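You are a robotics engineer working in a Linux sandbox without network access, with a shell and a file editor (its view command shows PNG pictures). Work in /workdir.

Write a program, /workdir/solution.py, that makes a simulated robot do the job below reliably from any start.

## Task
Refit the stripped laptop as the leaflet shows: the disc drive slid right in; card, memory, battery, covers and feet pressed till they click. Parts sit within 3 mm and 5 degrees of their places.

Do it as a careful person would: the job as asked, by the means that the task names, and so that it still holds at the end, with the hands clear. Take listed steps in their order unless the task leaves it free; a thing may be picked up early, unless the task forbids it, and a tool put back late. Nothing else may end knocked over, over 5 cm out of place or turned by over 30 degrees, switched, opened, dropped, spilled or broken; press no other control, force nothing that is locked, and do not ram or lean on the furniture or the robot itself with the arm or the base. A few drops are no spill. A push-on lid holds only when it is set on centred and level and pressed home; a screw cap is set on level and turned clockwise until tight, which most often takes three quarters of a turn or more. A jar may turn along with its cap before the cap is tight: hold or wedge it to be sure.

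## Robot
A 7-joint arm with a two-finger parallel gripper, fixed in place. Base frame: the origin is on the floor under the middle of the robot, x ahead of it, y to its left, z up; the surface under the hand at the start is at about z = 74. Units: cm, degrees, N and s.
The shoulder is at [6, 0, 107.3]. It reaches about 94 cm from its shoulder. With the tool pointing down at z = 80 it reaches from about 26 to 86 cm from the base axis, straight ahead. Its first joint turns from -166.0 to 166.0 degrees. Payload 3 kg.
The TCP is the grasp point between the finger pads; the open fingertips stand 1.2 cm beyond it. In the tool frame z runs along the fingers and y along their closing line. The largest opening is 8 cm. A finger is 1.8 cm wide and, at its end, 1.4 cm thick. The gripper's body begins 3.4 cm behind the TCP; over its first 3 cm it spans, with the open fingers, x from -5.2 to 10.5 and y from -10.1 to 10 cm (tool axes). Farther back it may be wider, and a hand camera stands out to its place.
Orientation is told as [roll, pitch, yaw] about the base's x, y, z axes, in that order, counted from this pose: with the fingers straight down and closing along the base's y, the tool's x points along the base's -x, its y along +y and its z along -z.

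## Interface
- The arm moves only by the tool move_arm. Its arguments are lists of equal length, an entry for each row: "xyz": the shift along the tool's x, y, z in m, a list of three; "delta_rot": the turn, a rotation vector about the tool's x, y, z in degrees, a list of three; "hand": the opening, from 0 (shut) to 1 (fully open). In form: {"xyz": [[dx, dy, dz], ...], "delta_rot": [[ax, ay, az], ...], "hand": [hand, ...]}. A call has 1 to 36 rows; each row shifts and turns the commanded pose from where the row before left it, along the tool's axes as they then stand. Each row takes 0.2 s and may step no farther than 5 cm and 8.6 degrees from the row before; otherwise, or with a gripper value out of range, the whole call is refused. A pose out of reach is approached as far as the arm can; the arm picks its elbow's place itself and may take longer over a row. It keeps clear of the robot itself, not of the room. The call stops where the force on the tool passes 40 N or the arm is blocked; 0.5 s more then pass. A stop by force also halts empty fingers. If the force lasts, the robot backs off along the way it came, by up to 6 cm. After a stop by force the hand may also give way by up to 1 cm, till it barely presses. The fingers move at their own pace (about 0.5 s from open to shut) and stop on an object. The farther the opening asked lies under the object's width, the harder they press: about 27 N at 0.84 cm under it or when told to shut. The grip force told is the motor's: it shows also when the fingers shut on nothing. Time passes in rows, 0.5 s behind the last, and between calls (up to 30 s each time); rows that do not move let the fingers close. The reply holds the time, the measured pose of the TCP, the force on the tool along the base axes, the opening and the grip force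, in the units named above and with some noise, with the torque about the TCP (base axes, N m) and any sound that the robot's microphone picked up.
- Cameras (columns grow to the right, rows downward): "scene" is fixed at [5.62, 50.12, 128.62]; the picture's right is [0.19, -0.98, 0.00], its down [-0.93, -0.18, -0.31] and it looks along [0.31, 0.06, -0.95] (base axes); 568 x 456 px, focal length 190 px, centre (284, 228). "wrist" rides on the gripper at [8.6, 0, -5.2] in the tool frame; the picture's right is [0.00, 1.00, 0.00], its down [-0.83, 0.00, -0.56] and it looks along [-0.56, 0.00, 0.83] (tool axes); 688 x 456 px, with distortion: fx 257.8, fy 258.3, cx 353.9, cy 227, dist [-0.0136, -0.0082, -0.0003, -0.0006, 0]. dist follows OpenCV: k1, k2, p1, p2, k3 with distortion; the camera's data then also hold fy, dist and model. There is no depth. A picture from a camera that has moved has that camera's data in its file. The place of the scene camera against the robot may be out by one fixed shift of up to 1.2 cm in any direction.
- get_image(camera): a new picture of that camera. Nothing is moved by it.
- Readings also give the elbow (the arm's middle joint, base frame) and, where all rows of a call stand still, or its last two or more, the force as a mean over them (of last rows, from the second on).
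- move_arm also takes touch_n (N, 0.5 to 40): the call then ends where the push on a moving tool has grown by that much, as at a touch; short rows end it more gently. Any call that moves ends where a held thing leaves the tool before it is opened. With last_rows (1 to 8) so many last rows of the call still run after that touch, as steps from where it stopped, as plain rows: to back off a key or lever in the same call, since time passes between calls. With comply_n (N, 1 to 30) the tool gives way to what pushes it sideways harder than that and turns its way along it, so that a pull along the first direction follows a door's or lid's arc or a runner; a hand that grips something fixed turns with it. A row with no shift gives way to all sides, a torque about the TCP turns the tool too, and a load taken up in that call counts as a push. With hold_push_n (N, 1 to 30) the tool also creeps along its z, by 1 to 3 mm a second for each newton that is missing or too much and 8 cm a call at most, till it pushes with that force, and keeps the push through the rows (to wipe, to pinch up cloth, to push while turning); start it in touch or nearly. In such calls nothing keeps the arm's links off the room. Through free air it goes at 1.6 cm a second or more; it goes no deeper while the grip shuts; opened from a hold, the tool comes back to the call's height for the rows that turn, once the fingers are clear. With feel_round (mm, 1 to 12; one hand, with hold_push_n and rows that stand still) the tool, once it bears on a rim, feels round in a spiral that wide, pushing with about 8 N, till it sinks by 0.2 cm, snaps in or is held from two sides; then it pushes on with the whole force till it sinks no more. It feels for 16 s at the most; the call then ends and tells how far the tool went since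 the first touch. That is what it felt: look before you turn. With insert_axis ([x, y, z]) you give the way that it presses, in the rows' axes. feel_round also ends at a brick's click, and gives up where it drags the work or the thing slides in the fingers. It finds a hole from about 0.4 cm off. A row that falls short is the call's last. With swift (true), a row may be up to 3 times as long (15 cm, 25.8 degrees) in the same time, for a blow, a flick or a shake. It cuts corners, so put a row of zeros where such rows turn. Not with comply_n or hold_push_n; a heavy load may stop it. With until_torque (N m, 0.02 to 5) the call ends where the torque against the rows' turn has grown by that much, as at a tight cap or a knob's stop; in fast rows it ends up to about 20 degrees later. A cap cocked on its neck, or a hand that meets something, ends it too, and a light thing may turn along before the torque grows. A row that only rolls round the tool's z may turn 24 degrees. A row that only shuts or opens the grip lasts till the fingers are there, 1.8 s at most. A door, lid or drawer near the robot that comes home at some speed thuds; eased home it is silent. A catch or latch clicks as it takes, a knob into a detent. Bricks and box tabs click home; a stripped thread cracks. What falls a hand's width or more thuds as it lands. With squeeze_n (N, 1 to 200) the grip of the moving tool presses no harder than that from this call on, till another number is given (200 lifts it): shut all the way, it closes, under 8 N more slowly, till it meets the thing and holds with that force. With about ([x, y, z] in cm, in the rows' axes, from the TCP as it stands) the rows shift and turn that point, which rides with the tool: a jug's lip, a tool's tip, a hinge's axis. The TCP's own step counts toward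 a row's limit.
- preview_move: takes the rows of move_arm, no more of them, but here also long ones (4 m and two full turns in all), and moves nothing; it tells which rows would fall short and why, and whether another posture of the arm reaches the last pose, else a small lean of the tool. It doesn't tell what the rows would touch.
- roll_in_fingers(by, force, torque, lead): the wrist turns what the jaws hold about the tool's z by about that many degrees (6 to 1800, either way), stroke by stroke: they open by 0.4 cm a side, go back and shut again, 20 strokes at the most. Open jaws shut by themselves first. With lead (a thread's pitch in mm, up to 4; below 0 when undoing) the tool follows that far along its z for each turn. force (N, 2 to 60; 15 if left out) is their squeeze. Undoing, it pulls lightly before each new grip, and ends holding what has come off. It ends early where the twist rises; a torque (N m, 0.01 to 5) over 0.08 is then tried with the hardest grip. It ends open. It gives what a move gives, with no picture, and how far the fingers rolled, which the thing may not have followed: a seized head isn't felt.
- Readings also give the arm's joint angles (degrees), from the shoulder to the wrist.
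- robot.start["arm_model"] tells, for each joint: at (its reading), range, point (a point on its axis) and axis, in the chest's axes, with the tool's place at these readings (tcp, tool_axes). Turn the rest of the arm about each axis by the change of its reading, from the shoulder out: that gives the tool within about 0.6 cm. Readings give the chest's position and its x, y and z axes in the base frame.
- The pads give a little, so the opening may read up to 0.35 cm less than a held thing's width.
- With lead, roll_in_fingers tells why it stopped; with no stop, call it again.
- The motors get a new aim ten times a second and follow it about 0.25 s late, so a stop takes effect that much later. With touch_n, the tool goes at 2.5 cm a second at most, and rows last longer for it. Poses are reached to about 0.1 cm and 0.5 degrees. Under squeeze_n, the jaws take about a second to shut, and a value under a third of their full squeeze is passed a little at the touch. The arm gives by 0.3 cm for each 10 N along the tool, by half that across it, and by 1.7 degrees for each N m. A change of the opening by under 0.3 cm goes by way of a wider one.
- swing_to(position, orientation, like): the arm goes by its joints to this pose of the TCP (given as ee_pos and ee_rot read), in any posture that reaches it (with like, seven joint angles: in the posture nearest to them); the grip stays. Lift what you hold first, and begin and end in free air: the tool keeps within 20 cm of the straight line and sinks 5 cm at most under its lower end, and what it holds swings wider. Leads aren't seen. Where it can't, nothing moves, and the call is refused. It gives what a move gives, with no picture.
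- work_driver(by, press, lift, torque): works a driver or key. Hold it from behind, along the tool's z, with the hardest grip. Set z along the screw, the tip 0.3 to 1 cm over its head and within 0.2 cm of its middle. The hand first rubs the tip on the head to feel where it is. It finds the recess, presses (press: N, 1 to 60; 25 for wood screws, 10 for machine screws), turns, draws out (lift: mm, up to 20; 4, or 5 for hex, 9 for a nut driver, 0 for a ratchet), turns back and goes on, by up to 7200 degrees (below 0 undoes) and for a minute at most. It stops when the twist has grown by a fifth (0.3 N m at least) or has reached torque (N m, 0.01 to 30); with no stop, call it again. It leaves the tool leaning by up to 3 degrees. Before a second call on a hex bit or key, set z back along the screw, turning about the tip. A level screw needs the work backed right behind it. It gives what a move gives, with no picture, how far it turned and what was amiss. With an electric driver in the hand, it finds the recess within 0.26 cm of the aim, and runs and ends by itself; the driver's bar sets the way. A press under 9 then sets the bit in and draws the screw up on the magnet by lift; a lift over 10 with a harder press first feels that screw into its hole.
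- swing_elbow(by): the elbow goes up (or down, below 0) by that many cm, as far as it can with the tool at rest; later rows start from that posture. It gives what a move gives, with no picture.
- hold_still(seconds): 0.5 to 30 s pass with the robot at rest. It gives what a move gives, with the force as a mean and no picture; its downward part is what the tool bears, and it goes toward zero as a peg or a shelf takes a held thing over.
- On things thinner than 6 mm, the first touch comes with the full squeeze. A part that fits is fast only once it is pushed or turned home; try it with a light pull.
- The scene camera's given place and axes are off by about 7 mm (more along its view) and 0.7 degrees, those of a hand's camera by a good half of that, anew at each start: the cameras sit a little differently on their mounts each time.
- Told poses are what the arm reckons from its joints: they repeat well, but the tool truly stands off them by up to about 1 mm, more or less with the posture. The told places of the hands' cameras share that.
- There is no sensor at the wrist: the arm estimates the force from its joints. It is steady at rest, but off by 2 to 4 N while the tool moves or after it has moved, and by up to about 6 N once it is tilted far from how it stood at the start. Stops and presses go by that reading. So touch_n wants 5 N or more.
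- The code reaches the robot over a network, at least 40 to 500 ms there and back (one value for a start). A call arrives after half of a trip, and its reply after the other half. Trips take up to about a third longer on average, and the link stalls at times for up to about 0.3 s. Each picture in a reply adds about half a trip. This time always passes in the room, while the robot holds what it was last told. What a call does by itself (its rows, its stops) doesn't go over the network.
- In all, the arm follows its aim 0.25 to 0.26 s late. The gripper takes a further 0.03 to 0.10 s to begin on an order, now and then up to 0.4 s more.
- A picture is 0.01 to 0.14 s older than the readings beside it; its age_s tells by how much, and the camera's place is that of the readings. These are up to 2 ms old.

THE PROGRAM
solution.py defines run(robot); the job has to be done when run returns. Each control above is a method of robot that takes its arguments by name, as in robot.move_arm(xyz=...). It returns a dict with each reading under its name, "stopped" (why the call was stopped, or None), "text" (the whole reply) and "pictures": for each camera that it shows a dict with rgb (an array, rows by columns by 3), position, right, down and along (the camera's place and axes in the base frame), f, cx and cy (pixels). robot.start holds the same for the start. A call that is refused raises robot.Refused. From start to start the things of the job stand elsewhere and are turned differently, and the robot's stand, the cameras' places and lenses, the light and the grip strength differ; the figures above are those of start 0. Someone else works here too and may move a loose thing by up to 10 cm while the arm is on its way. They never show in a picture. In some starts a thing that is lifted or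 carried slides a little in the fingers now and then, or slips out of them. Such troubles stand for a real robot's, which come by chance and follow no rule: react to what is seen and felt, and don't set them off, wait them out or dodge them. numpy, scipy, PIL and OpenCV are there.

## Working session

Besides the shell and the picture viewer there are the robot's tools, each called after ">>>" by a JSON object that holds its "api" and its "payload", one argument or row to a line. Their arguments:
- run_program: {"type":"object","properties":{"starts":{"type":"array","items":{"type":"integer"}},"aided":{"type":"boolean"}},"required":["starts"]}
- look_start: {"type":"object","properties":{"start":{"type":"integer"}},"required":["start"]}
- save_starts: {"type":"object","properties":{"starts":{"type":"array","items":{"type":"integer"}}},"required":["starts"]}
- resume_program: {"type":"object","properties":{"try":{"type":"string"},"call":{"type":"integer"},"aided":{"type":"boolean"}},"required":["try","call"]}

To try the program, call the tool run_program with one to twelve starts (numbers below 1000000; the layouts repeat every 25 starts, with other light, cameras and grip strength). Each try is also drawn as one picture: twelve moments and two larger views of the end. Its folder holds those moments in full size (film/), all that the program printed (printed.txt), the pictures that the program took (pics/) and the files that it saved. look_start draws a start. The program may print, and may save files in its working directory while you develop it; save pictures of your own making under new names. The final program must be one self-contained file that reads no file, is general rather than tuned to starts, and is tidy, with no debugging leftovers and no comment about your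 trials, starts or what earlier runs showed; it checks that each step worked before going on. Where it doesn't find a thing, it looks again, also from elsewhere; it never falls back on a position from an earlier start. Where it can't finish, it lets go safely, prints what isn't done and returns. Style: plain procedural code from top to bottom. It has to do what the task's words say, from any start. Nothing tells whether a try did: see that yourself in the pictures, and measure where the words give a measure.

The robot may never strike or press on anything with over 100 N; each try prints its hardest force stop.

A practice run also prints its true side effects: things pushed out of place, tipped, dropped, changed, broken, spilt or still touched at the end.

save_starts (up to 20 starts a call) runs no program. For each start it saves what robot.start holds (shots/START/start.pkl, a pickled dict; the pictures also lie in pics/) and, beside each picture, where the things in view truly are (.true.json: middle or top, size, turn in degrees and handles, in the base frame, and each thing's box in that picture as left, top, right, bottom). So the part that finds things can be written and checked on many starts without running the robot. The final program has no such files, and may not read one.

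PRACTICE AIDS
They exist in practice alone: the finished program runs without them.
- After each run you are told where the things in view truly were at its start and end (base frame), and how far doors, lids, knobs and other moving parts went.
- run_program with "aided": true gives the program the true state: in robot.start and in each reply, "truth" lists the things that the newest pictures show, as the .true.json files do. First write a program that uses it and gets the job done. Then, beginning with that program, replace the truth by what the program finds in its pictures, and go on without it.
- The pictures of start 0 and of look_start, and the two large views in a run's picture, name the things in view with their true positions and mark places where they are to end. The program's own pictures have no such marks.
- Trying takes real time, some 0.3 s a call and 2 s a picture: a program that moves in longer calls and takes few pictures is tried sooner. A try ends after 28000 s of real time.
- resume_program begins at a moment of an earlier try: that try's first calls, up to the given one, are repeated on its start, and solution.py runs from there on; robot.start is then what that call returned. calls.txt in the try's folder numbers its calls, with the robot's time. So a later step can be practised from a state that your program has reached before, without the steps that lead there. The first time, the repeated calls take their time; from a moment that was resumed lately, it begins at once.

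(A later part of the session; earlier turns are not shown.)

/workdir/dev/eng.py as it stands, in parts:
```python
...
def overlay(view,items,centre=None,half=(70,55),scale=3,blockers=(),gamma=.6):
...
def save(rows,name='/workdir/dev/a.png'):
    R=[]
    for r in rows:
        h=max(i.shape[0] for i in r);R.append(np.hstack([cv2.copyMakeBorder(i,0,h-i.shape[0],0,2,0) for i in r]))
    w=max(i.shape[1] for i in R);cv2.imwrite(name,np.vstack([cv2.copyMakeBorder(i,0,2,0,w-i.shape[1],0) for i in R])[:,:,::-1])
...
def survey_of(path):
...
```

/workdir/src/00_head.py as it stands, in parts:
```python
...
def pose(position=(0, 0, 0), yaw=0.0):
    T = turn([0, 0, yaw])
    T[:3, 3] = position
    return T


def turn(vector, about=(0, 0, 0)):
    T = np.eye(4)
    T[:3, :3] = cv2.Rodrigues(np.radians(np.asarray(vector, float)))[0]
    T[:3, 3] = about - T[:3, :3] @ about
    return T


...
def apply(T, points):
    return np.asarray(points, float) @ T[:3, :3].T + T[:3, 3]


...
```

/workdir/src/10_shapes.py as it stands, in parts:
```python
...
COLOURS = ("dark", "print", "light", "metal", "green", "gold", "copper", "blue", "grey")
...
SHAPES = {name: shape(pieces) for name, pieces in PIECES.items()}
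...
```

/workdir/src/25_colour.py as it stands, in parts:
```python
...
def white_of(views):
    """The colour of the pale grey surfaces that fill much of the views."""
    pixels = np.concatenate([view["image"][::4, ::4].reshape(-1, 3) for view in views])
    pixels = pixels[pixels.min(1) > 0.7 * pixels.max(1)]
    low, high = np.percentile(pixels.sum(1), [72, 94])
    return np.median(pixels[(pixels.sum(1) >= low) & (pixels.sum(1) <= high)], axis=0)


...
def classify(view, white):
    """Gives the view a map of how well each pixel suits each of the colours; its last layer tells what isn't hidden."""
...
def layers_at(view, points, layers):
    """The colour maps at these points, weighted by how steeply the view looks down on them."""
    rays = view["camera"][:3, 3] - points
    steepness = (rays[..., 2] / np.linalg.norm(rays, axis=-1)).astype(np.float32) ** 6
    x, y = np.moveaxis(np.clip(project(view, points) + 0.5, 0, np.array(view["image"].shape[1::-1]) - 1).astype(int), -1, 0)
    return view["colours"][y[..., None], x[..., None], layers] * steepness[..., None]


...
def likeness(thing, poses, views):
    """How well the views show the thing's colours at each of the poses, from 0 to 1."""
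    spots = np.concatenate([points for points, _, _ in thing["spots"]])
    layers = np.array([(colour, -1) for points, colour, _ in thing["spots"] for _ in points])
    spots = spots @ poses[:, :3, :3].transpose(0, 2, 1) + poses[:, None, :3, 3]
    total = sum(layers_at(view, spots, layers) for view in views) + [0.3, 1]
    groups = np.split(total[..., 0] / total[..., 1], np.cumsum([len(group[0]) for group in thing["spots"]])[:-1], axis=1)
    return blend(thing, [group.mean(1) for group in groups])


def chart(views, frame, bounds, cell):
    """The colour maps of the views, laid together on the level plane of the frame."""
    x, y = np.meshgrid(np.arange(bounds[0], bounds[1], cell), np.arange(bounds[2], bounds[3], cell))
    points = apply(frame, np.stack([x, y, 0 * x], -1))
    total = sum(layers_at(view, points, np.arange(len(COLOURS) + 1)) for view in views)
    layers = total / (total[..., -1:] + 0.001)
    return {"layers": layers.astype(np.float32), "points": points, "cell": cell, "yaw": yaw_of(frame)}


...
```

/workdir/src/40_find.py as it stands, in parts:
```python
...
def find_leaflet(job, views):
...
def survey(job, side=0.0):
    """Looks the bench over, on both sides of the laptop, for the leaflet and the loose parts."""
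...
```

```bash
cd /workdir && cat src/30_motion.py src/40_find.py
```

```text
# ---------------------------------------------------------------- the arm

FLIP = np.diag([-1.0, 1.0, -1.0, 1.0])
TIP = 1.23  # from the TCP to the fingertips
CRUISE = 7.5  # the TCP's height over the bench on its way


def hand_at(position, yaw, pitch=0.0):
    """A tool pose with the fingers down and the camera looking toward yaw; pitch turns its look farther down."""
    return pose(position, yaw) @ turn([0, pitch, 0]) @ FLIP


def tool_of(reading):
    T = pose(reading["ee_pos"])
    T[:3, :3] = Rotation.from_euler("xyz", reading["ee_rot"], degrees=True).as_matrix()
    return T @ FLIP


def forward(job, joints):
    """The tool's pose at these joint angles, and its Jacobian."""
    model = job["robot"].start["arm_model"]
    T, axes, points = pose(job["chest"]), [], []
    for axis, point, angle in zip(np.array(model["axis"]), model["point"], joints - np.array(model["at"])):
        axes.append(T[:3, :3] @ axis)
        points.append(apply(T, point))
        T = T @ turn(axis * angle, point)
    tool = pose(model["tcp"])
    tool[:3, :3] = np.array(model["tool_axes"]).T
    tool = T @ tool
    return tool, np.c_[np.radians(np.cross(axes, tool[:3, 3] - points)), np.array(axes) / 3].T


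def bearing(job, position):
    return np.degrees(np.arctan2(position[1] - job["shoulder"][1], position[0] - job["shoulder"][0]))


def radius(job, position):
    return length((position - job["shoulder"])[:2])


def solve(job, target, joints):
    """Joint angles near the given ones that reach the pose with the same swivel of the elbow, or None."""
    low, high = job["limits"]
    for _ in range(25):
        tool, jacobian = forward(job, joints)
        error = gap(tool, target) / [1, 1, 1, 3, 3, 3]
        if length(error) < 0.02:
            return joints
        jacobian[:, 2] = 0
        step = jacobian.T @ np.linalg.solve(jacobian @ jacobian.T + 1e-4 * np.eye(6), error)
        joints = np.clip(joints + step * min(1, 25 / np.abs(step).max()), low + 2, high - 2)
    return None


def posture(job, target):
    """Joint angles that reach the pose with the elbow up, well away from limits and singular postures, or None."""
    low, high = job["limits"]
    toward, middle = bearing(job, target[:3, 3]), (low[6] + high[6]) / 2
    roll = middle + wrap(toward - yaw_of(target @ FLIP) - middle)
    best, best_ease = None, 0.0
    for swivel in (0, -25, 25, -55, 55):
        joints = solve(job, target, np.array([toward - 0.9 * swivel, 20, swivel, 135, -0.6 * swivel, 30, roll]))
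        if joints is not None:
            room = np.minimum(joints - low, high - joints).min()
            freedom = np.degrees(np.linalg.svd(forward(job, joints)[1])[1][-1])
            ease = min(freedom, 4) + min(room, 12) / 4 - abs(swivel) / 60
            if ease > best_ease and room > 4:
                best, best_ease = joints, ease
        if best_ease > 6.5:
            break
    return best


def note(job, reading, aim):
    """Keeps a reply and the commanded pose; tells whether the move ran to its end."""
    whole = not reading["stopped"] and not any(key.startswith("out of reach") for key in reading)
    job["reading"], job["tool"] = reading, tool_of(reading)
    job["aim"] = aim if whole else job["tool"]
    job["clicks"] += "click" in reading["text"]
    return whole


def move(job, *targets, step=3.0, rest=0, opening=None, **options):
    """Takes the tool along straight lines through the targets, by step cm a row, and rests for some rows."""
    if opening is not None:
        job["opening"] = float(np.clip(opening, 0, 8))
    rows, T = [], job["aim"]
    for target in targets:
        way = gap(T, target)
        count = int(max(1, np.ceil(length(way[:3]) / step), np.ceil(length(way[3:]) / min(8, 8 * step))))
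        for _ in range(count):
            rows.append((T[:3, :3].T @ way[:3] / count / 100, T[:3, :3].T @ way[3:] / count, moved(T, way / count)))
            T = rows[-1][2]
    rows += [(np.zeros(3), np.zeros(3), T)] * rest
    for first in range(0, len(rows), 36):
        shifts, turns, aims = zip(*rows[first:first + 36])
        reading = job["robot"].move_arm(xyz=np.array(shifts).tolist(), delta_rot=np.array(turns).tolist(),
                                        hand=[job["opening"] / 8] * len(aims), **options)
        if not note(job, reading, aims[-1]):
            return False
    return True


def settle(job, target):
    """Brings the tool to the target, making up for what the arm falls short by."""
    whole = move(job, target, step=1.0)
    for _ in range(3):
        error = gap(job["tool"], target)
        if not whole or length(error[:3]) > 0.5 or (length(error[:3]) < 0.035 and length(error[3:]) < 0.3):
            break
        whole = move(job, moved(job["aim"], 0.8 * error))
    return whole


def swing(job, target, joints):
    angles = Rotation.from_matrix((target @ FLIP)[:3, :3]).as_euler("xyz", degrees=True)
    try:
        reading = job["robot"].swing_to(position=target[:3, 3].tolist(), orientation=angles.tolist(), like=joints.tolist())
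    except job["robot"].Refused:
        return False
    return note(job, reading, target)


def hops(job, first, last, depth=0):
    """Postures that lead from the first to the last so that the tool keeps near the straight line between them."""
    A, B = forward(job, first)[0], forward(job, last)[0]
    leans = [gap(np.eye(4), pose(yaw=-yaw_of(T @ FLIP)) @ T @ FLIP)[3:] for T in (A, B)]
    nearest = min(36, radius(job, A[:3, 3]), radius(job, B[:3, 3]))
    strays = False
    for share in (0.25, 0.75, 0.5):
        joints = first + share * (last - first)
        tool, position = forward(job, joints)[0], A[:3, 3] + share * (B - A)[:3, 3]
        position += pose(yaw=bearing(job, position))[:3, 0] * max(0, nearest - radius(job, position))
        wanted = pose(position, yaw_of(tool @ FLIP)) @ turn(leans[0] + share * (leans[1] - leans[0])) @ FLIP
        error = gap(wanted, tool)
        strays |= length(error[:3]) > 2.5 or error[2] < -0.4 or length(error[3:]) > 5
    middle = solve(job, wanted, joints) if strays and depth < 4 else None
    if middle is None:
        return None if strays else [last]
    halves = hops(job, first, middle, depth + 1), hops(job, middle, last, depth + 1)
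    return None if None in halves else halves[0] + halves[1]


def overhead(job, T):
    return raised(T, max(0.0, job["laptop"][2, 3] + CRUISE - T[2, 3]))


def travel(job, target):
    """Takes the tool over everything on the bench, and round the leaflet, to the target or to cruising height over it."""
    start, end = overhead(job, job["aim"]), overhead(job, target)
    if start[2, 3] > job["aim"][2, 3] + 0.2 and not move(job, start, step=1.5):
        start = job["aim"]
    stops = [end]
    if job["leaflet"] is not None:
        for T in (end, start):
            depth = apply(inverse(job["leaflet"]), T[:3, 3])[1] + 12
            if depth > 0:
                stops.insert(0, pose(-job["leaflet"][:3, 1] * (depth + 1)) @ T)
    path = [np.array(job["reading"]["joint angles"])]
    for stop in stops:
        joints = posture(job, stop)
        leg = None if joints is None else hops(job, path[-1], joints)
        if leg is None:
            return False
        path += leg
    return all(swing(job, forward(job, joints)[0], joints) for joints in path[1:-1]) and swing(job, end, path[-1])


def width(job):
    return job["reading"]["gripper_width"]


def force(job):
    return np.array(job["reading"].get("mean force", job["reading"]["contact_force"]))


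def look(job):
    """A new view from the hand's camera, placed by the calibrated mount."""
    view = make_view(job["robot"].get_image(camera="wrist")["pictures"]["wrist"])
    view["tool"] = view["camera"] @ inverse(job["told mount"])
    view["camera"] = view["tool"] @ job["mount"]
    view["blockers"] = [(shape(finger_pieces(width(job)), 0.1), view["tool"])]
    job["tool"] = view["tool"]
    return classify(view, white_of([view]) if job["white"] is None else job["white"])


def calibrate(job, views, laptop):
    """Fits the camera's mount and the laptop's pose together, to the edges of the laptop and of the open fingers."""
    prior = np.diag(1 / np.square([2, 2, 1, 0.05, 0.05, 5, 0.5, 0.5, 0.5, 0.6, 0.6, 0.6]))
    for reach in (5, 4, 4, 3, 3, 2, 2, 1.5, 1.5):
        normal = prior.copy()
        pull = prior @ np.r_[gap(laptop, pose(laptop[:3, 3], yaw_of(laptop))), gap(job["mount"], job["told mount"])]
        for view in views:
            fingers = dict(view["blockers"][0][0], solids=[])
            for thing, T, seen_by, share in ((SHAPES["laptop"], laptop, view, 1), (fingers, view["tool"], dict(view, blockers=[]), 0)):
                points, slopes, offsets, clarity, _ = match_edges(seen_by, thing, T, [], reach)
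                axes, eye = view["tool"][:3, :3], view["camera"][:3, 3]
                rows = np.c_[share * slopes, share * np.radians(np.cross(points - T[:3, 3], slopes)),
                             -slopes @ axes, -np.radians(np.cross(points - eye, slopes)) @ axes]
                weighted = rows.T * trust(offsets, clarity, reach) * (0.1 if share else 1)
                normal, pull = normal + weighted @ rows, pull + weighted @ offsets
        step = np.linalg.solve(normal, pull)
        laptop, job["mount"] = moved(laptop, step[:6]), moved(job["mount"], step[6:])
        for view in views:
            view["camera"] = view["tool"] @ job["mount"]
    return laptop


def mount_from_fingers(job, views):
    """A first estimate of the camera's mount: the shift that lays the open fingers' dark pads on those in the views."""
    view = dict(views[0], camera=job["told mount"])
    grey = np.log(np.mean([v["image"].mean(2) for v in views], axis=0) + 10)
    pads = views[0]["blockers"][0][0]
    outward = np.array([(0, 0, 1), (0, -1, 0), (-1.5, 0, 0), (0, 0, 1), (0, 1, 0), (-1.5, 0, 0)])[pads["lines"]]
    best = np.zeros(3)
    for spread, apart in ((1.0, 0.14), (0.25, 0.06)):
        shifts = best + np.mgrid[-1:1:21j, -1:1:21j, -1:1:21j].reshape(3, -1).T * spread
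        outer, inner = (sample(grey, project(view, pads["points"] + s * outward - shifts[:, None])) for s in (apart, -apart))
        best = shifts[np.argmax((outer - inner).mean(1))]
    job["mount"] = pose(best) @ job["told mount"]
    for view in views:
        view["camera"] = view["tool"] @ job["mount"]


def begin(robot):
    start = robot.start
    tool, chest = tool_of(start), np.array(start["chest position"])
    told = inverse(tool) @ camera_of(start["pictures"]["wrist"])
    return {"robot": robot, "reading": start, "tool": tool, "aim": tool, "opening": 8.0, "clicks": 0, "chest": chest,
            "shoulder": chest + start["arm_model"]["point"][0], "told mount": told, "mount": told,
            "limits": np.array(start["arm_model"]["range"]).T, "white": None, "laptop": pose([0, 0, BENCH]), "leaflet": None,
            "parts": [{"name": name, "seat": pose(seat), "pose": None, "fitted": False, "tried": []} for name, seat in STEPS]}


# ---------------------------------------------------------------- what lies where

def place_of(job, part):
    return job["laptop"] @ part["seat"] if part["fitted"] else part["pose"]


def parts_besides(job, part):
    return [(SHAPES[other["name"]], place_of(job, other)) for other in job["parts"]
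            if other is not part and place_of(job, other) is not None]


def things_besides(job, part):
    return [(SHAPES["laptop"], job["laptop"])] + parts_besides(job, part)


def middle_of(name, T):
    solids = SHAPES[name]["solids"]
    return apply(T, (solids[:, 0].min(0) + solids[:, 1].max(0)) / 2)


def corners_of(name, T):
    return apply(T, np.concatenate([np.array(np.meshgrid(*ends.T)).reshape(3, -1).T for ends in SHAPES[name]["solids"]]))


def grid(*ticks):
    return np.stack(np.meshgrid(*ticks), -1).reshape(-1, len(ticks))


def hand_points(narrow, wide):
    """Points on the hand, each with the room it needs, while the fingers go between two openings."""
    fingers = np.r_[grid(np.linspace(-0.9, 0.9, 9), np.linspace(narrow / 2 + 0.03, wide / 2 + 1.37, 12), TIP, 0.0),
                    grid((-0.9, 0, 0.9), np.linspace(narrow / 2 + 0.03, wide / 2 + 1.5, 4), (0.3, -0.7), 0.0),
                    grid((-1, 0, 1), wide / 2 + 2.8, -2.4, 0.3)]
    wrist = [(7 * np.cos(a), 7 * np.sin(a), z, 1.5) for a in np.arange(12) * np.pi / 6 for z in (-15, -20, -25, -30)]
    return np.r_[fingers, fingers * [1, -1, 1, 1], grid(np.linspace(-4, 3.2, 7), np.linspace(-10, 10, 17), (-3.6, -8, -12), 0.6),
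                 grid(np.linspace(7.5, 10.5, 4), np.linspace(-2.2, 2.2, 5), (-4, -8), 0.6), wrist]


def hand_clear(job, tool, narrow, wide, things):
    """Whether the hand at this pose keeps off the bench, the leaflet and the things, and out from under them."""
    points = hand_points(narrow, wide)
    points, room = apply(tool, points[:, :3]), points[:, 3]
    if np.any(points[:, 2] - 1.5 * room < job["laptop"][2, 3] - 0.1):
        return False
    if job["leaflet"] is not None:
        x, y, z = apply(inverse(job["leaflet"]), points).T
        if np.any((np.abs(x) < 21.4 + room) & (y < 30 + room) & (z < 0.4 + room)):
            return False
    for thing, T in things:
        local = apply(inverse(T), points)[:, None]
        low, high = thing["solids"][:, 0] - [0, 0, 2], thing["solids"][:, 1]
        if np.any(np.minimum(local - low, high - local).min(2) > -room[:, None]):
            return False
    return True


def look_at(job, point, side=0.0, height=CRUISE, pitch=0.0):
    """A view of the point from as nearly over it as the hand can go, turned by side from the arm's direction."""
    places = grid(np.arange(-18, 13, 3), np.arange(-9, 10, 3), (0, -30, 30))
    for ahead, left, extra in sorted(places, key=lambda place: length(place / [1, 1, 5])):
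        toward = bearing(job, point)
        position = apply(pose([point[0], point[1], job["laptop"][2, 3] + height], toward), [ahead, left, 0])
        tool = hand_at(position, toward + side + extra, pitch)
        x, y, z = apply(inverse(tool @ job["mount"]), point)
        if (33 < radius(job, position) < 76 - pitch / 4 and abs(x) < 0.7 * z and -0.55 * z < y < 0.6 * z
                and hand_clear(job, raised(tool, -1), 8, 8, [])):
            if travel(job, tool):
                break
    move(job, rest=1, opening=8)
    return look(job)


def find_laptop(job):
    """Finds the laptop in the room's picture or by looking round, and calibrates the hand's camera on it."""
    laptop, level, bounds = SHAPES["laptop"], pose([0, 0, BENCH + 3.2]), (-60, 105, -100, 100)
    scene = make_view(job["robot"].start["pictures"]["scene"])
    plan = chart([classify(scene, white_of([scene]))], level, bounds, 0.7)
    plan["layers"][np.linalg.norm(plan["points"][..., :2], axis=2) < 24] = 0
    bearings = [bearing(job, T[:3, 3]) for _, T in candidates(laptop, plan, 6) if 25 < radius(job, T[:3, 3]) < 75]
    for toward in bearings[:2] + [bearing(job, job["tool"][:3, 3]) + turned for turned in (0, 45, -45, 90, -90)]:
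        if not travel(job, hand_at(apply(pose([*job["shoulder"][:2], BENCH + 18], toward), [40, 0, 0]), toward, 12)):
            continue
        views = [look(job)]
        rough = candidates(laptop, chart(views, level, bounds, 0.7), 1)[0][1]
        rough = colour_fit(laptop, rough, views, [0.7, 0.7, 0.1, 0.1, 0.1, 3])
        found, support, colours = best_fit(laptop, [rough], views, [0.8, 0.8, 0.8, 0.5, 0.5, 2])
        if support > 0.4 and colours > 0.55:
            break
    else:
        return False
    job["laptop"] = pose([*found[:2, 3], BENCH], yaw_of(found))
    for point, side in (([7, -3, 0], -80), ([5, -2, 0], 0), ([1, -3, 0], 80)):
        views.append(look_at(job, apply(job["laptop"], point), side, 9))
    mount_from_fingers(job, views)
    job["laptop"] = best_fit(laptop, [job["laptop"]], views, [1.2, 1.2, 0.5, 0.05, 0.05, 2])[0]
    views[0] = look_at(job, job["laptop"][:3, 3], 0, 15, 20)
    job["laptop"] = calibrate(job, views, job["laptop"])
    job["views"] = views
    return True


def track_laptop(job, views, blockers):
    """Brings the laptop's pose up to date, for it lies loose on the bench; tells whether the views show it."""
    laptop = SHAPES["laptop"]
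    found, support = fit(laptop, job["laptop"], views, [0.3, 0.3, 0.03, 0.01, 0.01, 1], blockers)
    if support < 0.45:
        guesses = [job["laptop"] @ pose(yaw=yaw) for yaw in np.arange(-6, 6.1, 1.5)]
        found, support, _ = best_fit(laptop, guesses, views, [1.5, 1.5, 0.03, 0.01, 0.01, 2], blockers)
    if support > 0.35:
        job["laptop"] = pose(found[:3, 3], yaw_of(found))
    return support > 0.35


def find_leaflet(job, views):
    leaflet, lean = SHAPES["leaflet"], turn([63, 0, 0])
    poses = np.array([job["laptop"] @ pose([x, y, 0], yaw) @ lean
                      for x, y, yaw in grid(np.arange(-24, 25, 1.5), np.arange(14, 42), (-5, 0, 5))])
    rough = colour_fit(leaflet, poses[np.argmax(likeness(leaflet, poses, views))], views, [1, 1, 0.01, 0.1, 0.1, 4])
    guesses = [moved(rough, [0, 0, 0, 0, 0, yaw]) for yaw in np.arange(-5, 5.1, 0.7)]
    found, _, colours = best_fit(leaflet, guesses, views, [1.2, 1.2, 0.01, 0.03, 0.03, 3])
    if colours > 0.62:
        job["leaflet"] = found
    return colours > 0.62


def pin_down(job, part, T, views):
    """The part's exact pose near T, and how sure that is: about 0.7 for a good match, under 0.45 for none."""
    name, blockers = part["name"], things_besides(job, part)
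    thing, middle = SHAPES[name], middle_of(name, T)
    views = sorted(views, key=lambda view: -in_sight(view, apply(T, thing["points"]), []).mean()
                   / length(view["camera"][:3, 3] - middle))[:3]
    x, y, _ = np.abs(apply(inverse(job["laptop"]), middle))
    ground = job["laptop"][2, 3] + (3.2 if x < 16.7 and y < 11.4 else 0.15)
    if name == "foot":
        lies = (np.eye(4), pose([0, 0.8, 0.7]) @ turn([90, 0, 0]), pose([-0.8, 0, 1.2]) @ turn([0, 90, 0]))
        guesses = [T] + [pose([*middle[:2], ground], yaw) @ lie for yaw in range(0, 180, 12) for lie in lies]
        slack = [1.0, 1.0, 0.2, 0.5, 0.5, 8]
    else:
        tilt = 15 if name in ("processor", "card", "memory") else 4
        turns = (0,) if name in TURNS else (0, 90, 180, 270) if name in ("processor", "card") else (0, 180)
        spread = np.array([0.5, 0.5, 0.6, tilt, tilt, 10])
        guesses = [T] + [colour_fit(thing, turn(T[:3, 2] * yaw, middle) @ T, views, spread) for yaw in turns]
        best = guesses[np.argmax(likeness(thing, np.array(guesses), views))]
        for x, y in ((0, 0), (2, 0), (-2, 0), (0, 2), (0, -2)):
            guesses.append(colour_fit(thing, pose(best[:3, 3], yaw_of(best)) @ turn([x * tilt, y * tilt, 0]), views, spread / 2))
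        slack = [0.4, 0.4, 0.4, tilt / 2, tilt / 2, 5]
    found, support, colours = best_fit(thing, guesses, views, slack, blockers)
    if abs(found[2, 3] - job["laptop"][2, 3] - 2.2) > 2.6:
        return found, 0.0
    return found, support ** 0.65 * colours ** 0.35


def find_parts(job, views, on_laptop=False):
    """Seeks each part whose place isn't known in the views, leaving out what other things account for."""
    known = parts_besides(job, None) if on_laptop else things_besides(job, None)
    if job["leaflet"] is not None:
        known.append((SHAPES["leaflet"], job["leaflet"]))
    unexplained = without(views, known)
    for part in sorted(job["parts"], key=lambda part: ("drive", "vented cover", part["name"]).index(part["name"])):
        if place_of(job, part) is None:
            level = SHAPES[part["name"]]["spots"][0][0][0, 2] + (2.8 if on_laptop else 0.2 if part["name"] in ("foot", "battery") else 1.2)
            plan = chart(unexplained, raised(job["laptop"], level), (-66, 56, -24, 42), 0.3)
            best = 0.45
            for score, rough in candidates(SHAPES[part["name"]], plan, 8 if part["name"] == "foot" else 5):
                if score > 0.25 and best < 0.68:
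                    found, sure = pin_down(job, part, rough, views)
                    taken = any(length(middle_of(part["name"], found) - apply(T, thing["solids"][0].mean(0))) < 1.2
                                for thing, T in parts_besides(job, part))
                    if sure > best and not taken:
                        part["pose"], best = found, sure
            if part["pose"] is not None:
                unexplained = without(unexplained, [(SHAPES[part["name"]], part["pose"])])


def survey(job, side=0.0):
    """Looks the bench over, on both sides of the laptop, for the leaflet and the loose parts."""
    views = job["views"] + [look_at(job, apply(job["laptop"], [0, 6, 0]), side, 14)]
    job["white"] = white_of(views) if job["white"] is None else job["white"]
    views = [classify(view, job["white"]) for view in views]
    if not find_leaflet(job, views):
        views += [look_at(job, apply(job["laptop"], [x, 4, 0]), -x, 16, -8) for x in (-12, 12)]
        find_leaflet(job, views)
    for x, y, pitch in ((-28, 6, 10), (-44, -8, 15), (0, -14, 25), (33, -8, 20), (33, 9, 8)):
        views.append(look_at(job, apply(job["laptop"], [x, y, 0]), side, 14, pitch))
    find_leaflet(job, views)
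    find_parts(job, views)
    job["views"] = []
    return views


def search(job, part, near):
    """Looks for a part that isn't where it was: first round that point, then over the whole bench from two sides."""
    part["pose"] = None
    for side in (None, -25, 25):
        views = survey(job, side) if side else [look_at(job, near, turned, 13, 20) for turned in (-35, 35)]
        for on_laptop in (False, True):
            if part["pose"] is None:
                find_parts(job, views, on_laptop)
        if part["pose"] is not None:
            return True
    return False


def locate(job, part):
    """Measures a loose part's pose in two close views, searching for it if need be; gives the views, or None."""
    for _ in range(3):
        if part["pose"] is None and not search(job, part, job["tool"][:3, 3]):
            return None
        middle = middle_of(part["name"], part["pose"])
        height = max(CRUISE, min(12, np.ptp(SHAPES[part["name"]]["points"][:, 0])))
        views = [look_at(job, middle, side, height, 2 * (height - CRUISE)) for side in (-40, 40)]
        found, sure = pin_down(job, part, part["pose"], views)
        part["pose"] = found if sure > 0.5 else None
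        if sure > 0.5:
            return views
    return None
```

```bash
cd /workdir && cat dev/mk.sh dev/eng.py dev/xlib.py dev/e8.py; ls /tmp/*.py; cat /tmp/sv.py
```

```text
#!/bin/bash
cd /workdir; cat src/*.py "$@" > solution.py; python3 -m py_compile solution.py; date
import glob,pickle,os,sys,time
for f in sorted(glob.glob('/workdir/src/*.py')): exec(compile(open(f).read(),f,'exec'),globals())
np.set_printoptions(suppress=True,linewidth=200,precision=2)
def views21():
    out={}
    for n,v in pickle.load(open('/workdir/dev/views21.pkl','rb')).items():
        K=v['K'];w=make_view(dict(rgb=v['rgb'],f=K[0,0],fy=K[1,1],cx=K[0,2],cy=K[1,2],dist=v['dist'],position=v['C'],right=v['R'][:,0],down=v['R'][:,1],along=v['R'][:,2]))
        c0=pose(v['C0']);c0[:3,:3]=v['R0'];w['tool']=c0@inverse(M0);w['blockers']=[(shape(finger_pieces(8)),w['tool'])];out[n]=w
    return out
M0=pose([8.6,0,-5.2]);a=np.radians(34.25);M0[:3,:3]=np.array([[0,1,0],[-np.cos(a),0,-np.sin(a)],[-np.sin(a),0,np.cos(a)]]).T
def overlay(view,items,centre=None,half=(70,55),scale=3,blockers=(),gamma=.6):
    H,W=view['image'].shape[:2]
    c=np.array([W//2,H//2]) if centre is None else project(view,np.array(centre,float)).round().astype(int)
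    if centre is None: half=(W//2-1,H//2-1)
    c=np.clip(c,0,[W-1,H-1])
    im=cv2.getRectSubPix((255*(view['image']/255)**gamma).astype(np.uint8),(2*half[0]+1,2*half[1]+1),(int(c[0]),int(c[1])))
    im=cv2.resize(im,None,fx=scale,fy=scale,interpolation=cv2.INTER_CUBIC if scale>1 else cv2.INTER_AREA)
    for k,(th,T) in enumerate(items):
        P=apply(T,th['points']);P=P[in_sight(view,P,list(items)+list(blockers))]
        for u in (project(view,P)-c+half+.5)*scale:
            x,y=int(round(u[0])),int(round(u[1]))
            if x>0 and y>0: im[y-1:y+1,x-1:x+1]=[(255,0,0),(255,0,255),(0,255,255)][min(k,2)]
    return im[::-1,::-1].copy()
def save(rows,name='/workdir/dev/a.png'):
    R=[]
    for r in rows:
        h=max(i.shape[0] for i in r);R.append(np.hstack([cv2.copyMakeBorder(i,0,h-i.shape[0],0,2,0) for i in r]))
    w=max(i.shape[1] for i in R);cv2.imwrite(name,np.vstack([cv2.copyMakeBorder(i,0,2,0,w-i.shape[1],0) for i in R])[:,:,::-1])
def chunks(l,n): return [l[i:i+n] for i in range(0,len(l),n)]
def label(im,t): im=np.ascontiguousarray(im); cv2.putText(im,str(t),(3,13),0,.45,(0,0,0),3); cv2.putText(im,str(t),(3,13),0,.45,(255,255,0),1); return im
if os.path.exists('/workdir/dev/a.png'): os.remove('/workdir/dev/a.png')
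def line_report(name,thing,pieces,obs,thr=0.025):
    E=[p for p in pieces if p[0]=='edge'];rows={}
    for v,T,bl in obs:
        P,g,o,c,seen=match_edges(v,thing,T,bl,3)
        for l,gi,oi,ci in zip(thing['lines'][seen],g@T[:3,:3],o,c): rows.setdefault(l,[]).append((*gi,oi,ci))
    for l,r in sorted(rows.items()):
        r=np.array(r);d=np.zeros(3)
        if r[:,4].sum()<12 and r[:,4].mean()>.3:continue
        for s in(4,3,2,1.5,1.5):
            w=trust(r[:,3]-r[:,:3]@d,r[:,4],s);d=np.linalg.solve((r[:,:3].T*w)@r[:,:3]+np.eye(3)*(100+w.sum()*3),(r[:,:3].T*w)@r[:,3])
        sup=np.mean(r[:,4]*np.exp(-(r[:,3]-r[:,:3]@d)**2/1.5))
        if length(d)>thr and len(r)>10: print('  ',name,np.array(E[l][1]),np.array(E[l][2]),'d',d,'n',len(r),'sup %.2f'%sup)

exec(open('/workdir/dev/xlib.py').read())
def survey_of(path):
    S=pickle.load(open(path,'rb'))
    for v in S['views']: v['image']=v['image'].astype(np.float32)
    T={}
    for tr in S['truth']:
        for t in tr or []: T[(t['name'],round(t['centre'][0]),round(t['centre'][1]))]=t
    S['things']=list(T.values());S['P']=truth_poses(S['things'])
    return S
import pickle,time
np.set_printoptions(suppress=True,linewidth=200,precision=2)
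BASE=['stopped','text','time','ee_pos','ee_rot','contact_force','torque','gripper_width','gripper_force','joint angles','elbow',"joints allow a turn about the tool's z of",'chest position','chest axes','truth','pictures','mean force','stops so far','arm_model']
TN={'laptop processor':'processor','heat pipe':'heat pipe','laptop fan':'fan','small solid-state disk':'disk','slim disc drive':'drive','wireless card':'card','laptop memory stick':'memory','long battery pack':'battery','vented bay cover':'vented cover','plain bay cover':'plain cover','push-in foot':'foot','stripped laptop':'laptop'}
def truth_poses(T):
    o={}
    for t in T:
        if t['name'] in TN:
            P=pose([*t['centre'][:2],t['centre'][2]-t['size'][2]/2 if t['tilt'] else t['foot_top_z'][0]],t['yaw'])
            if t['name']=='heat pipe':P=P@pose([-5.24,-.63,0])
            o.setdefault(TN[t['name']],[]).append(P)
    return o
def say(job,tag):
    r=job['reading'];L=job['laptop']
    print(tag,apply(inverse(L),r['ee_pos']),'e',gap(job['aim'],job['tool']),'F',(force(job)@L[:3,:3]).round(1),'w',r['gripper_width'],r['gripper_force'],[(k[:30],str(v)[:90]) for k,v in r.items() if k not in BASE])
def keep(view,name): pickle.dump(dict(view,image=view['image'].round().astype(np.uint8)),open(f'w_{name}.pkl','wb'));return view
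def travel0(job,T):
    z=job['laptop'][2,3]+8
    if job['aim'][2,3]<z-1: move(job,raised(job['aim'],z-job['aim'][2,3]))
    U=raised(T,max(0,z-T[2,3]));A=job['aim'];n=int(length(gap(A,U)[:3])//35)+1
    for i in range(1,n+1):
        W=moved(A,gap(A,U)*i/n);q=posture(job,W)
        if q is None or not swing(job,W,q): print('no swing',i,n)
    if T[2,3]<z: move(job,T)
def setup(robot):
    job=begin(robot);P=truth_poses(robot.start['truth']);L=P['heat pipe'][0]@pose([31.3+5.24,-15.25+.63,-1.3]);job['laptop']=L;vs=[]
    for p,y,pi in (([5,-2,9],90,0),([7,-3,9],0,0),([1,-3,9],175,0),([0,2,15],90,20)):
        travel0(job,L@hand_at(p,y,pi));move(job,rest=1);vs.append(look(job))
    mount_from_fingers(job,vs);print('mount0',gap(job['told mount'],job['mount']))
    job['laptop']=calibrate(job,vs,L);print('mount',gap(job['told mount'],job['mount']),'laptop',gap(L,job['laptop']))
    return job,P
def run(robot):
    job=begin(robot);P=truth_poses(robot.start['truth']);L=P['heat pipe'][0]@pose([31.3+5.24,-15.25+.63,-1.3]);job['laptop']=L;vs=[];TR=[robot.start['truth']]
    g=robot.get_image
    def gi(**k):
        r=g(**k);TR.append(r.get('truth'));return r
    class R:
        def __getattr__(s,n): return gi if n=='get_image' else getattr(robot,n)
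    job['robot']=R()
    for p,y,pi in (([0,0,15],90,20),([7,-3,9],5,0),([5,-2,9],90,0),([1,-3,9],175,0),([-30,2,14],None,15),([-42,-6,14],None,15),([0,6,14],90,0),([31,-6,14],None,20),([31,8,14],None,8)):
        w=apply(L,p);b=bearing(job,w);w=w+pose(yaw=b)[:3,0]*(np.clip(radius(job,w),38,72)-radius(job,w))
        T=hand_at(w,b if y is None else yaw_of(L)+y,pi);t0=time.time();ok=travel(job,T);v=look(job);vs.append(v)
        print(p,ok,job['reading']['time'],np.array(job['reading']['joint angles']),gap(T,job['tool']),gap(job['tool'],v['tool']))
    mount_from_fingers(job,vs[:4]);job['laptop']=calibrate(job,vs[:4],L);print('mount',gap(job['told mount'],job['mount']),'laptop',gap(L,job['laptop']))
    for v in vs: v['camera']=v['tool']@job['mount']
    pickle.dump(dict(views=[dict(v,image=v['image'].round().astype(np.uint8)) for v in vs],truth=TR,start={k:v for k,v in robot.start.items()},job={k:v for k,v in job.items() if k!='robot'}),open('survey.pkl','wb'))
/tmp/a.py
/tmp/sv.py
exec(open('/workdir/dev/eng.py').read())
_p=pin_down
def pin_down(job,part,T,views):
    t0=time.time();r=_p(job,part,T,views)
    if r[1]<.68 or part['name'] in('card','foot'):print('   ',part['name'],apply(inverse(job['laptop']),r[0][:3,3]).round(1),'tilt %.0f sure %.2f %.1fs'%(tilt_of(r[0]),r[1],time.time()-t0))
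    return r
for r in ('25','42','44'):
    S=survey_of(f'runs/012_start{r}/survey.pkl');job=S['job'];V=S['views'];t0=time.time()
    job['parts']=[{"name": name, "seat": pose(seat), "pose": None, "fitted": False, "tried": []} for name, seat in STEPS]
    w=white_of(V[:4]+V[6:7]);[classify(v,w) for v in V];print(find_leaflet(job,V),gap(np.eye(4),inverse(job['laptop'])@job['leaflet']@turn([-63,0,0])))
    find_parts(job,V)
    print([(p['name'],None if p['pose'] is None else round(min(length(gap(G,p['pose'])[:2]) for G in S['P'][p['name']]),1)) for p in job['parts']],time.time()-t0)
```

```bash
cd /workdir && cat > /tmp/lf.py <<'EOF'
exec(open('/workdir/dev/eng.py').read())
rows=[]
for r,tr in (('25',(-6,27.3,2)),('42',(4.35,27.6,4)),('44',(-1.4,28.5,-2))):
    S=survey_of(f'runs/012_start{r}/survey.pkl');job=S['job'];V=S['views']
    w=white_of(V[:4]+V[6:7]);[classify(v,w) for v in V]
    T=job['laptop']@pose([tr[0],tr[1],0],tr[2])@turn([63,0,0]);th=SHAPES['leaflet']
    spots=np.concatenate([p for p,_,_ in th['spots']]);layers=np.array([(c,-1) for p,c,_ in th['spots'] for _ in p])
    tot=sum(layers_at(v,apply(T,spots)[None],layers) for v in V)[0]
    i=0
    for p,c,wt in th['spots']:
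        t=tot[i:i+len(p)];i+=len(p);print(r,COLOURS[c],'%.2f'%wt,len(p),'share %.2f'%np.mean((t[:,0]+.3)/(t[:,1]+1)),'w',np.median(t[:,1]))
    print(likeness(th,T[None],V),find_leaflet(job,V))
    rows.append([overlay(V[k],[(th,T)],scale=1) for k in (6,8)])
save(rows)
EOF
python3 /tmp/lf.py
```

```text
25 dark 0.70 48 share 0.22 w 0.24326414
25 dark 0.35 48 share 0.64 w 1.3494685
25 print 0.21 46 share 0.75 w 3.2169619
25 light 0.44 48 share 0.59 w 1.5662915
[0.58] False
42 dark 0.70 48 share 0.21 w 0.13200998
42 dark 0.35 48 share 0.51 w 0.7847215
42 print 0.21 46 share 0.66 w 1.4366206
42 light 0.44 48 share 0.65 w 1.0342962
[0.55] False
44 dark 0.70 48 share 0.20 w 0.17789999
44 dark 0.35 48 share 0.60 w 1.4210347
44 print 0.21 46 share 0.76 w 2.4215739
44 light 0.44 48 share 0.67 w 1.5479655
[0.61] False
```

View /workdir/dev/a.png

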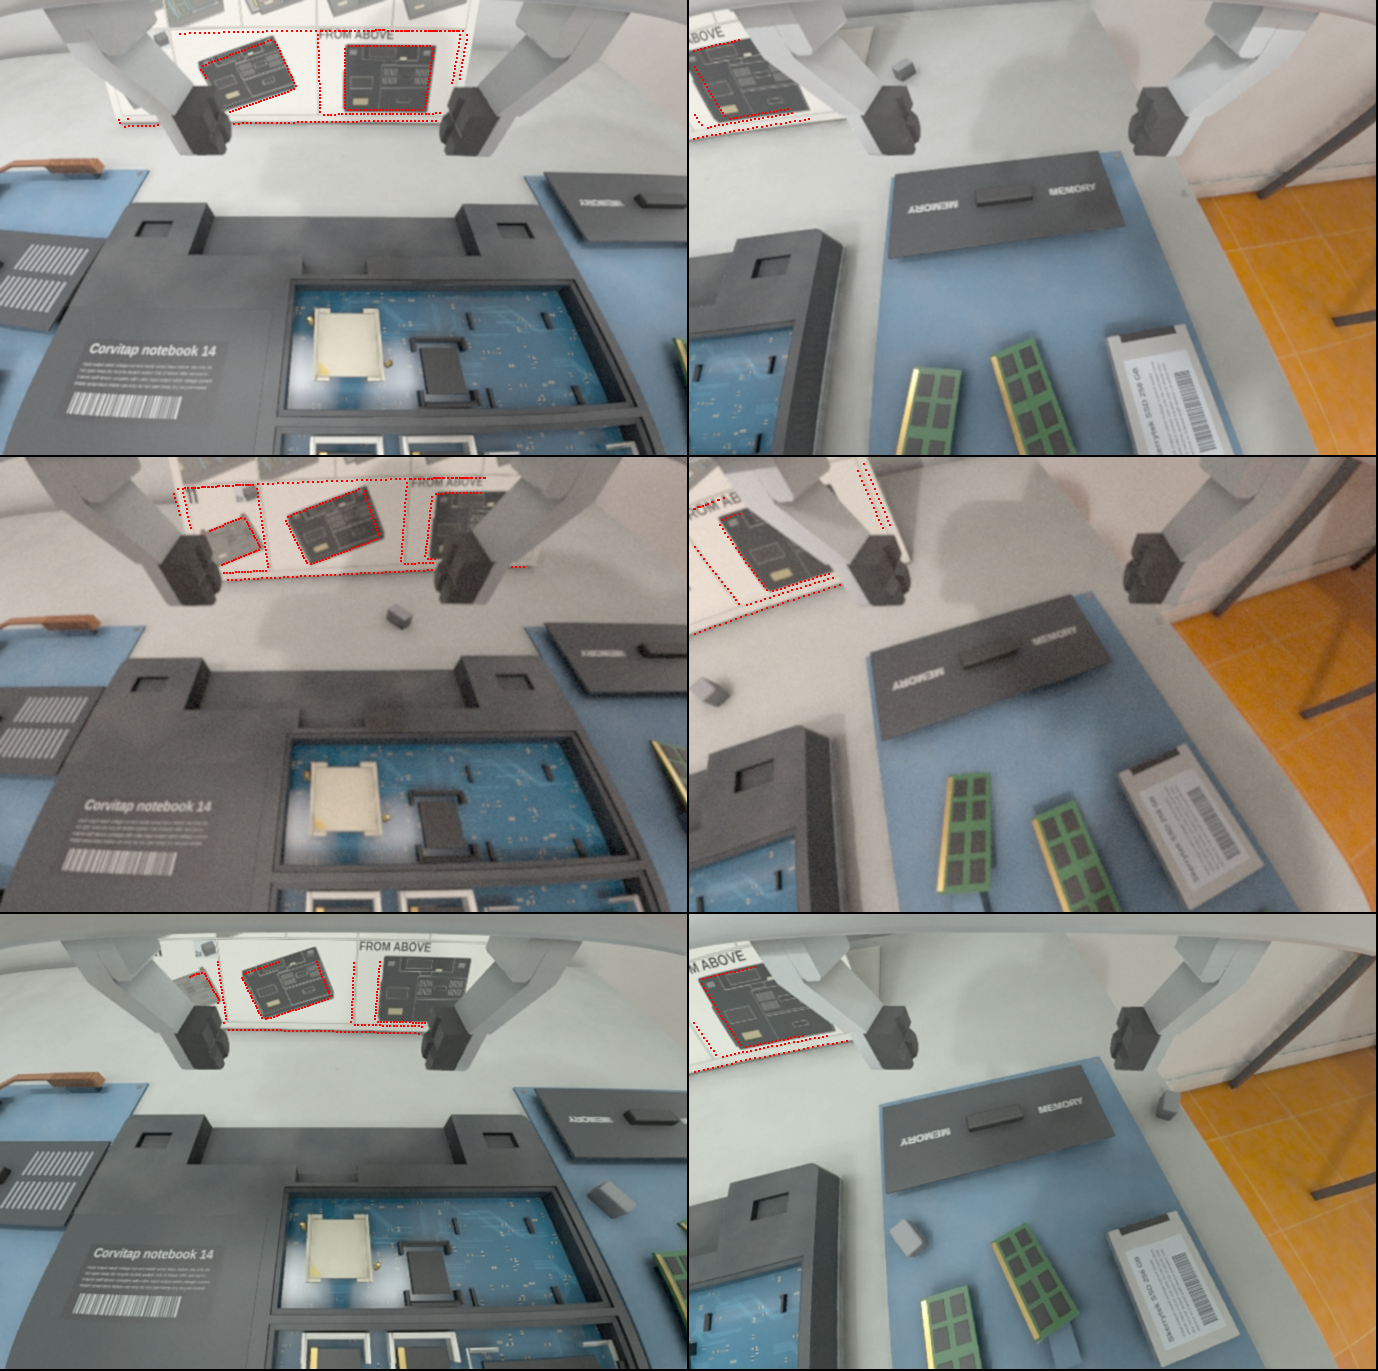

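```bash
cd /workdir && sed -i 's/for view in views) + \[0.3, 1\]/for view in views) + [0.003, 0.01]/' src/25_colour.py && sed -i 's/total\[..., -1:\] + 0.001/total[..., -1:] + 0.001/' src/25_colour.py && time python3 /tmp/sv.py
```

```text
True [-6.08 27.46  0.01  0.03 -0.05 -0.24]
    card [ 40.  -11.2  -0.3] tilt 37 sure 0.54 1.1s
    card [ 42.  -12.1   0.7] tilt 41 sure 0.28 1.1s
    foot [19.7 34.3  0.9] tilt 90 sure 0.74 0.4s
    foot [ 41.1 -18.8   0.8] tilt 90 sure 0.66 0.5s
    foot [44.4 41.9  0.8] tilt 90 sure 0.11 0.5s
    foot [48.6 18.2  0.2] tilt 0 sure 0.00 0.2s
    foot [15.6 42.4  0.8] tilt 90 sure 0.32 0.5s
    foot [-59.1 -15.6   0.1] tilt 0 sure 0.44 0.3s
    foot [15.9 38.8  0.1] tilt 0 sure 0.23 0.5s
    foot [  6.3 -11.2   1.3] tilt 90 sure 0.29 0.4s
    foot [46.  40.6  0.1] tilt 0 sure 0.07 0.6s
[('processor', 0.0), ('fan', 0.1), ('heat pipe', 0.4), ('card', 0.9), ('memory', 0.1), ('memory', 0.1), ('disk', 0.1), ('drive', 0.1), ('vented cover', 0.2), ('plain cover', 0.1), ('battery', 0.1), ('foot', 0.9), ('foot', 0.9)] 29.8297119140625
True [ 4.83 27.89  0.02 -0.03  0.07  4.4 ]
    heat pipe [-36.6  14.7   1.1] tilt 2 sure 0.65 0.9s
    heat pipe [-26.4  17.2   0.6] tilt 14 sure 0.34 1.0s
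    heat pipe [-61.8   6.5   0.5] tilt 11 sure 0.34 0.8s
    card [ 39.9 -10.8  -0.2] tilt 26 sure 0.54 1.2s
    foot [14.  25.9  1.4] tilt 90 sure 0.28 1.1s
    foot [-2.7 24.4  0.8] tilt 90 sure 0.21 1.1s
    foot [48.8 16.8  1.4] tilt 90 sure 0.65 0.6s
    foot [-6.3 25.1  0.6] tilt 90 sure 0.27 1.1s
    foot [15.7 27.1  0.3] tilt 0 sure 0.27 1.1s
    foot [45.6 39.8  0.2] tilt 0 sure 0.23 0.8s
    foot [-15.9  31.3   0.2] tilt 0 sure 0.33 1.1s
    foot [18.8 30.   0.7] tilt 90 sure 0.26 1.0s
    foot [14.  25.9  1.4] tilt 90 sure 0.28 1.1s
    foot [-2.7 24.4  0.8] tilt 90 sure 0.21 1.1s
    foot [-6.3 25.1  0.6] tilt 90 sure 0.27 1.1s
    foot [15.7 27.1  0.3] tilt 0 sure 0.27 0.7s
    foot [45.6 39.8  0.2] tilt 0 sure 0.23 0.6s
    foot [-15.9  31.3   0.2] tilt 0 sure 0.33 0.7s
    foot [18.8 30.   0.7] tilt 90 sure 0.26 0.6s
    foot [ 43.1 -11.6   0.7] tilt 90 sure 0.30 0.7s
[('processor', 0.1), ('fan', 0.1), ('heat pipe', 0.1), ('card', 0.6), ('memory', 0.0), ('memory', 0.1), ('disk', 0.0), ('drive', 0.1), ('vented cover', 0.1), ('plain cover', 0.1), ('battery', 0.1), ('foot', 42.0), ('foot', None)] 44.600637674331665
True [-1.16 28.64 -0.    0.02 -0.02 -2.76]
    card [ 38.7 -12.8   1.3] tilt 1 sure 0.85 0.8s
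    foot [-65.1   8.2   0.2] tilt 0 sure 0.00 0.2s
    foot [-37.2  40.    0.2] tilt 0 sure 0.00 0.2s
    foot [15.  26.7  0.2] tilt 0 sure 0.26 0.9s
    foot [-8.2 31.4  0.8] tilt 90 sure 0.34 1.0s
    foot [-17.2  26.9   0.9] tilt 90 sure 0.30 0.8s
    foot [46.   9.8  0. ] tilt 0 sure 0.75 0.7s
    foot [-65.1   8.2   0.2] tilt 0 sure 0.00 0.2s
    foot [-37.2  40.    0.2] tilt 0 sure 0.00 0.3s
    foot [15.  26.7  0.2] tilt 0 sure 0.26 0.9s
    foot [-8.2 31.4  0.8] tilt 90 sure 0.34 1.0s
    foot [-17.2  26.9   0.9] tilt 90 sure 0.30 0.8s
    foot [-23.5  33.8   1.5] tilt 90 sure 0.67 0.7s
    foot [-61.8  11.5   0.2] tilt 0 sure 0.00 0.2s
    foot [-9.8 27.   0.7] tilt 90 sure 0.32 1.0s
[('processor', 0.1), ('fan', 0.1), ('heat pipe', 0.1), ('card', 0.1), ('memory', 0.0), ('memory', 0.0), ('disk', 0.1), ('drive', 0.2), ('vented cover', 0.1), ('plain cover', 0.0), ('battery', 0.2), ('foot', 0.1), ('foot', 54.0)] 36.7018039226532
real	1m51.635s
user	1m51.236s
sys	0m0.668s
```

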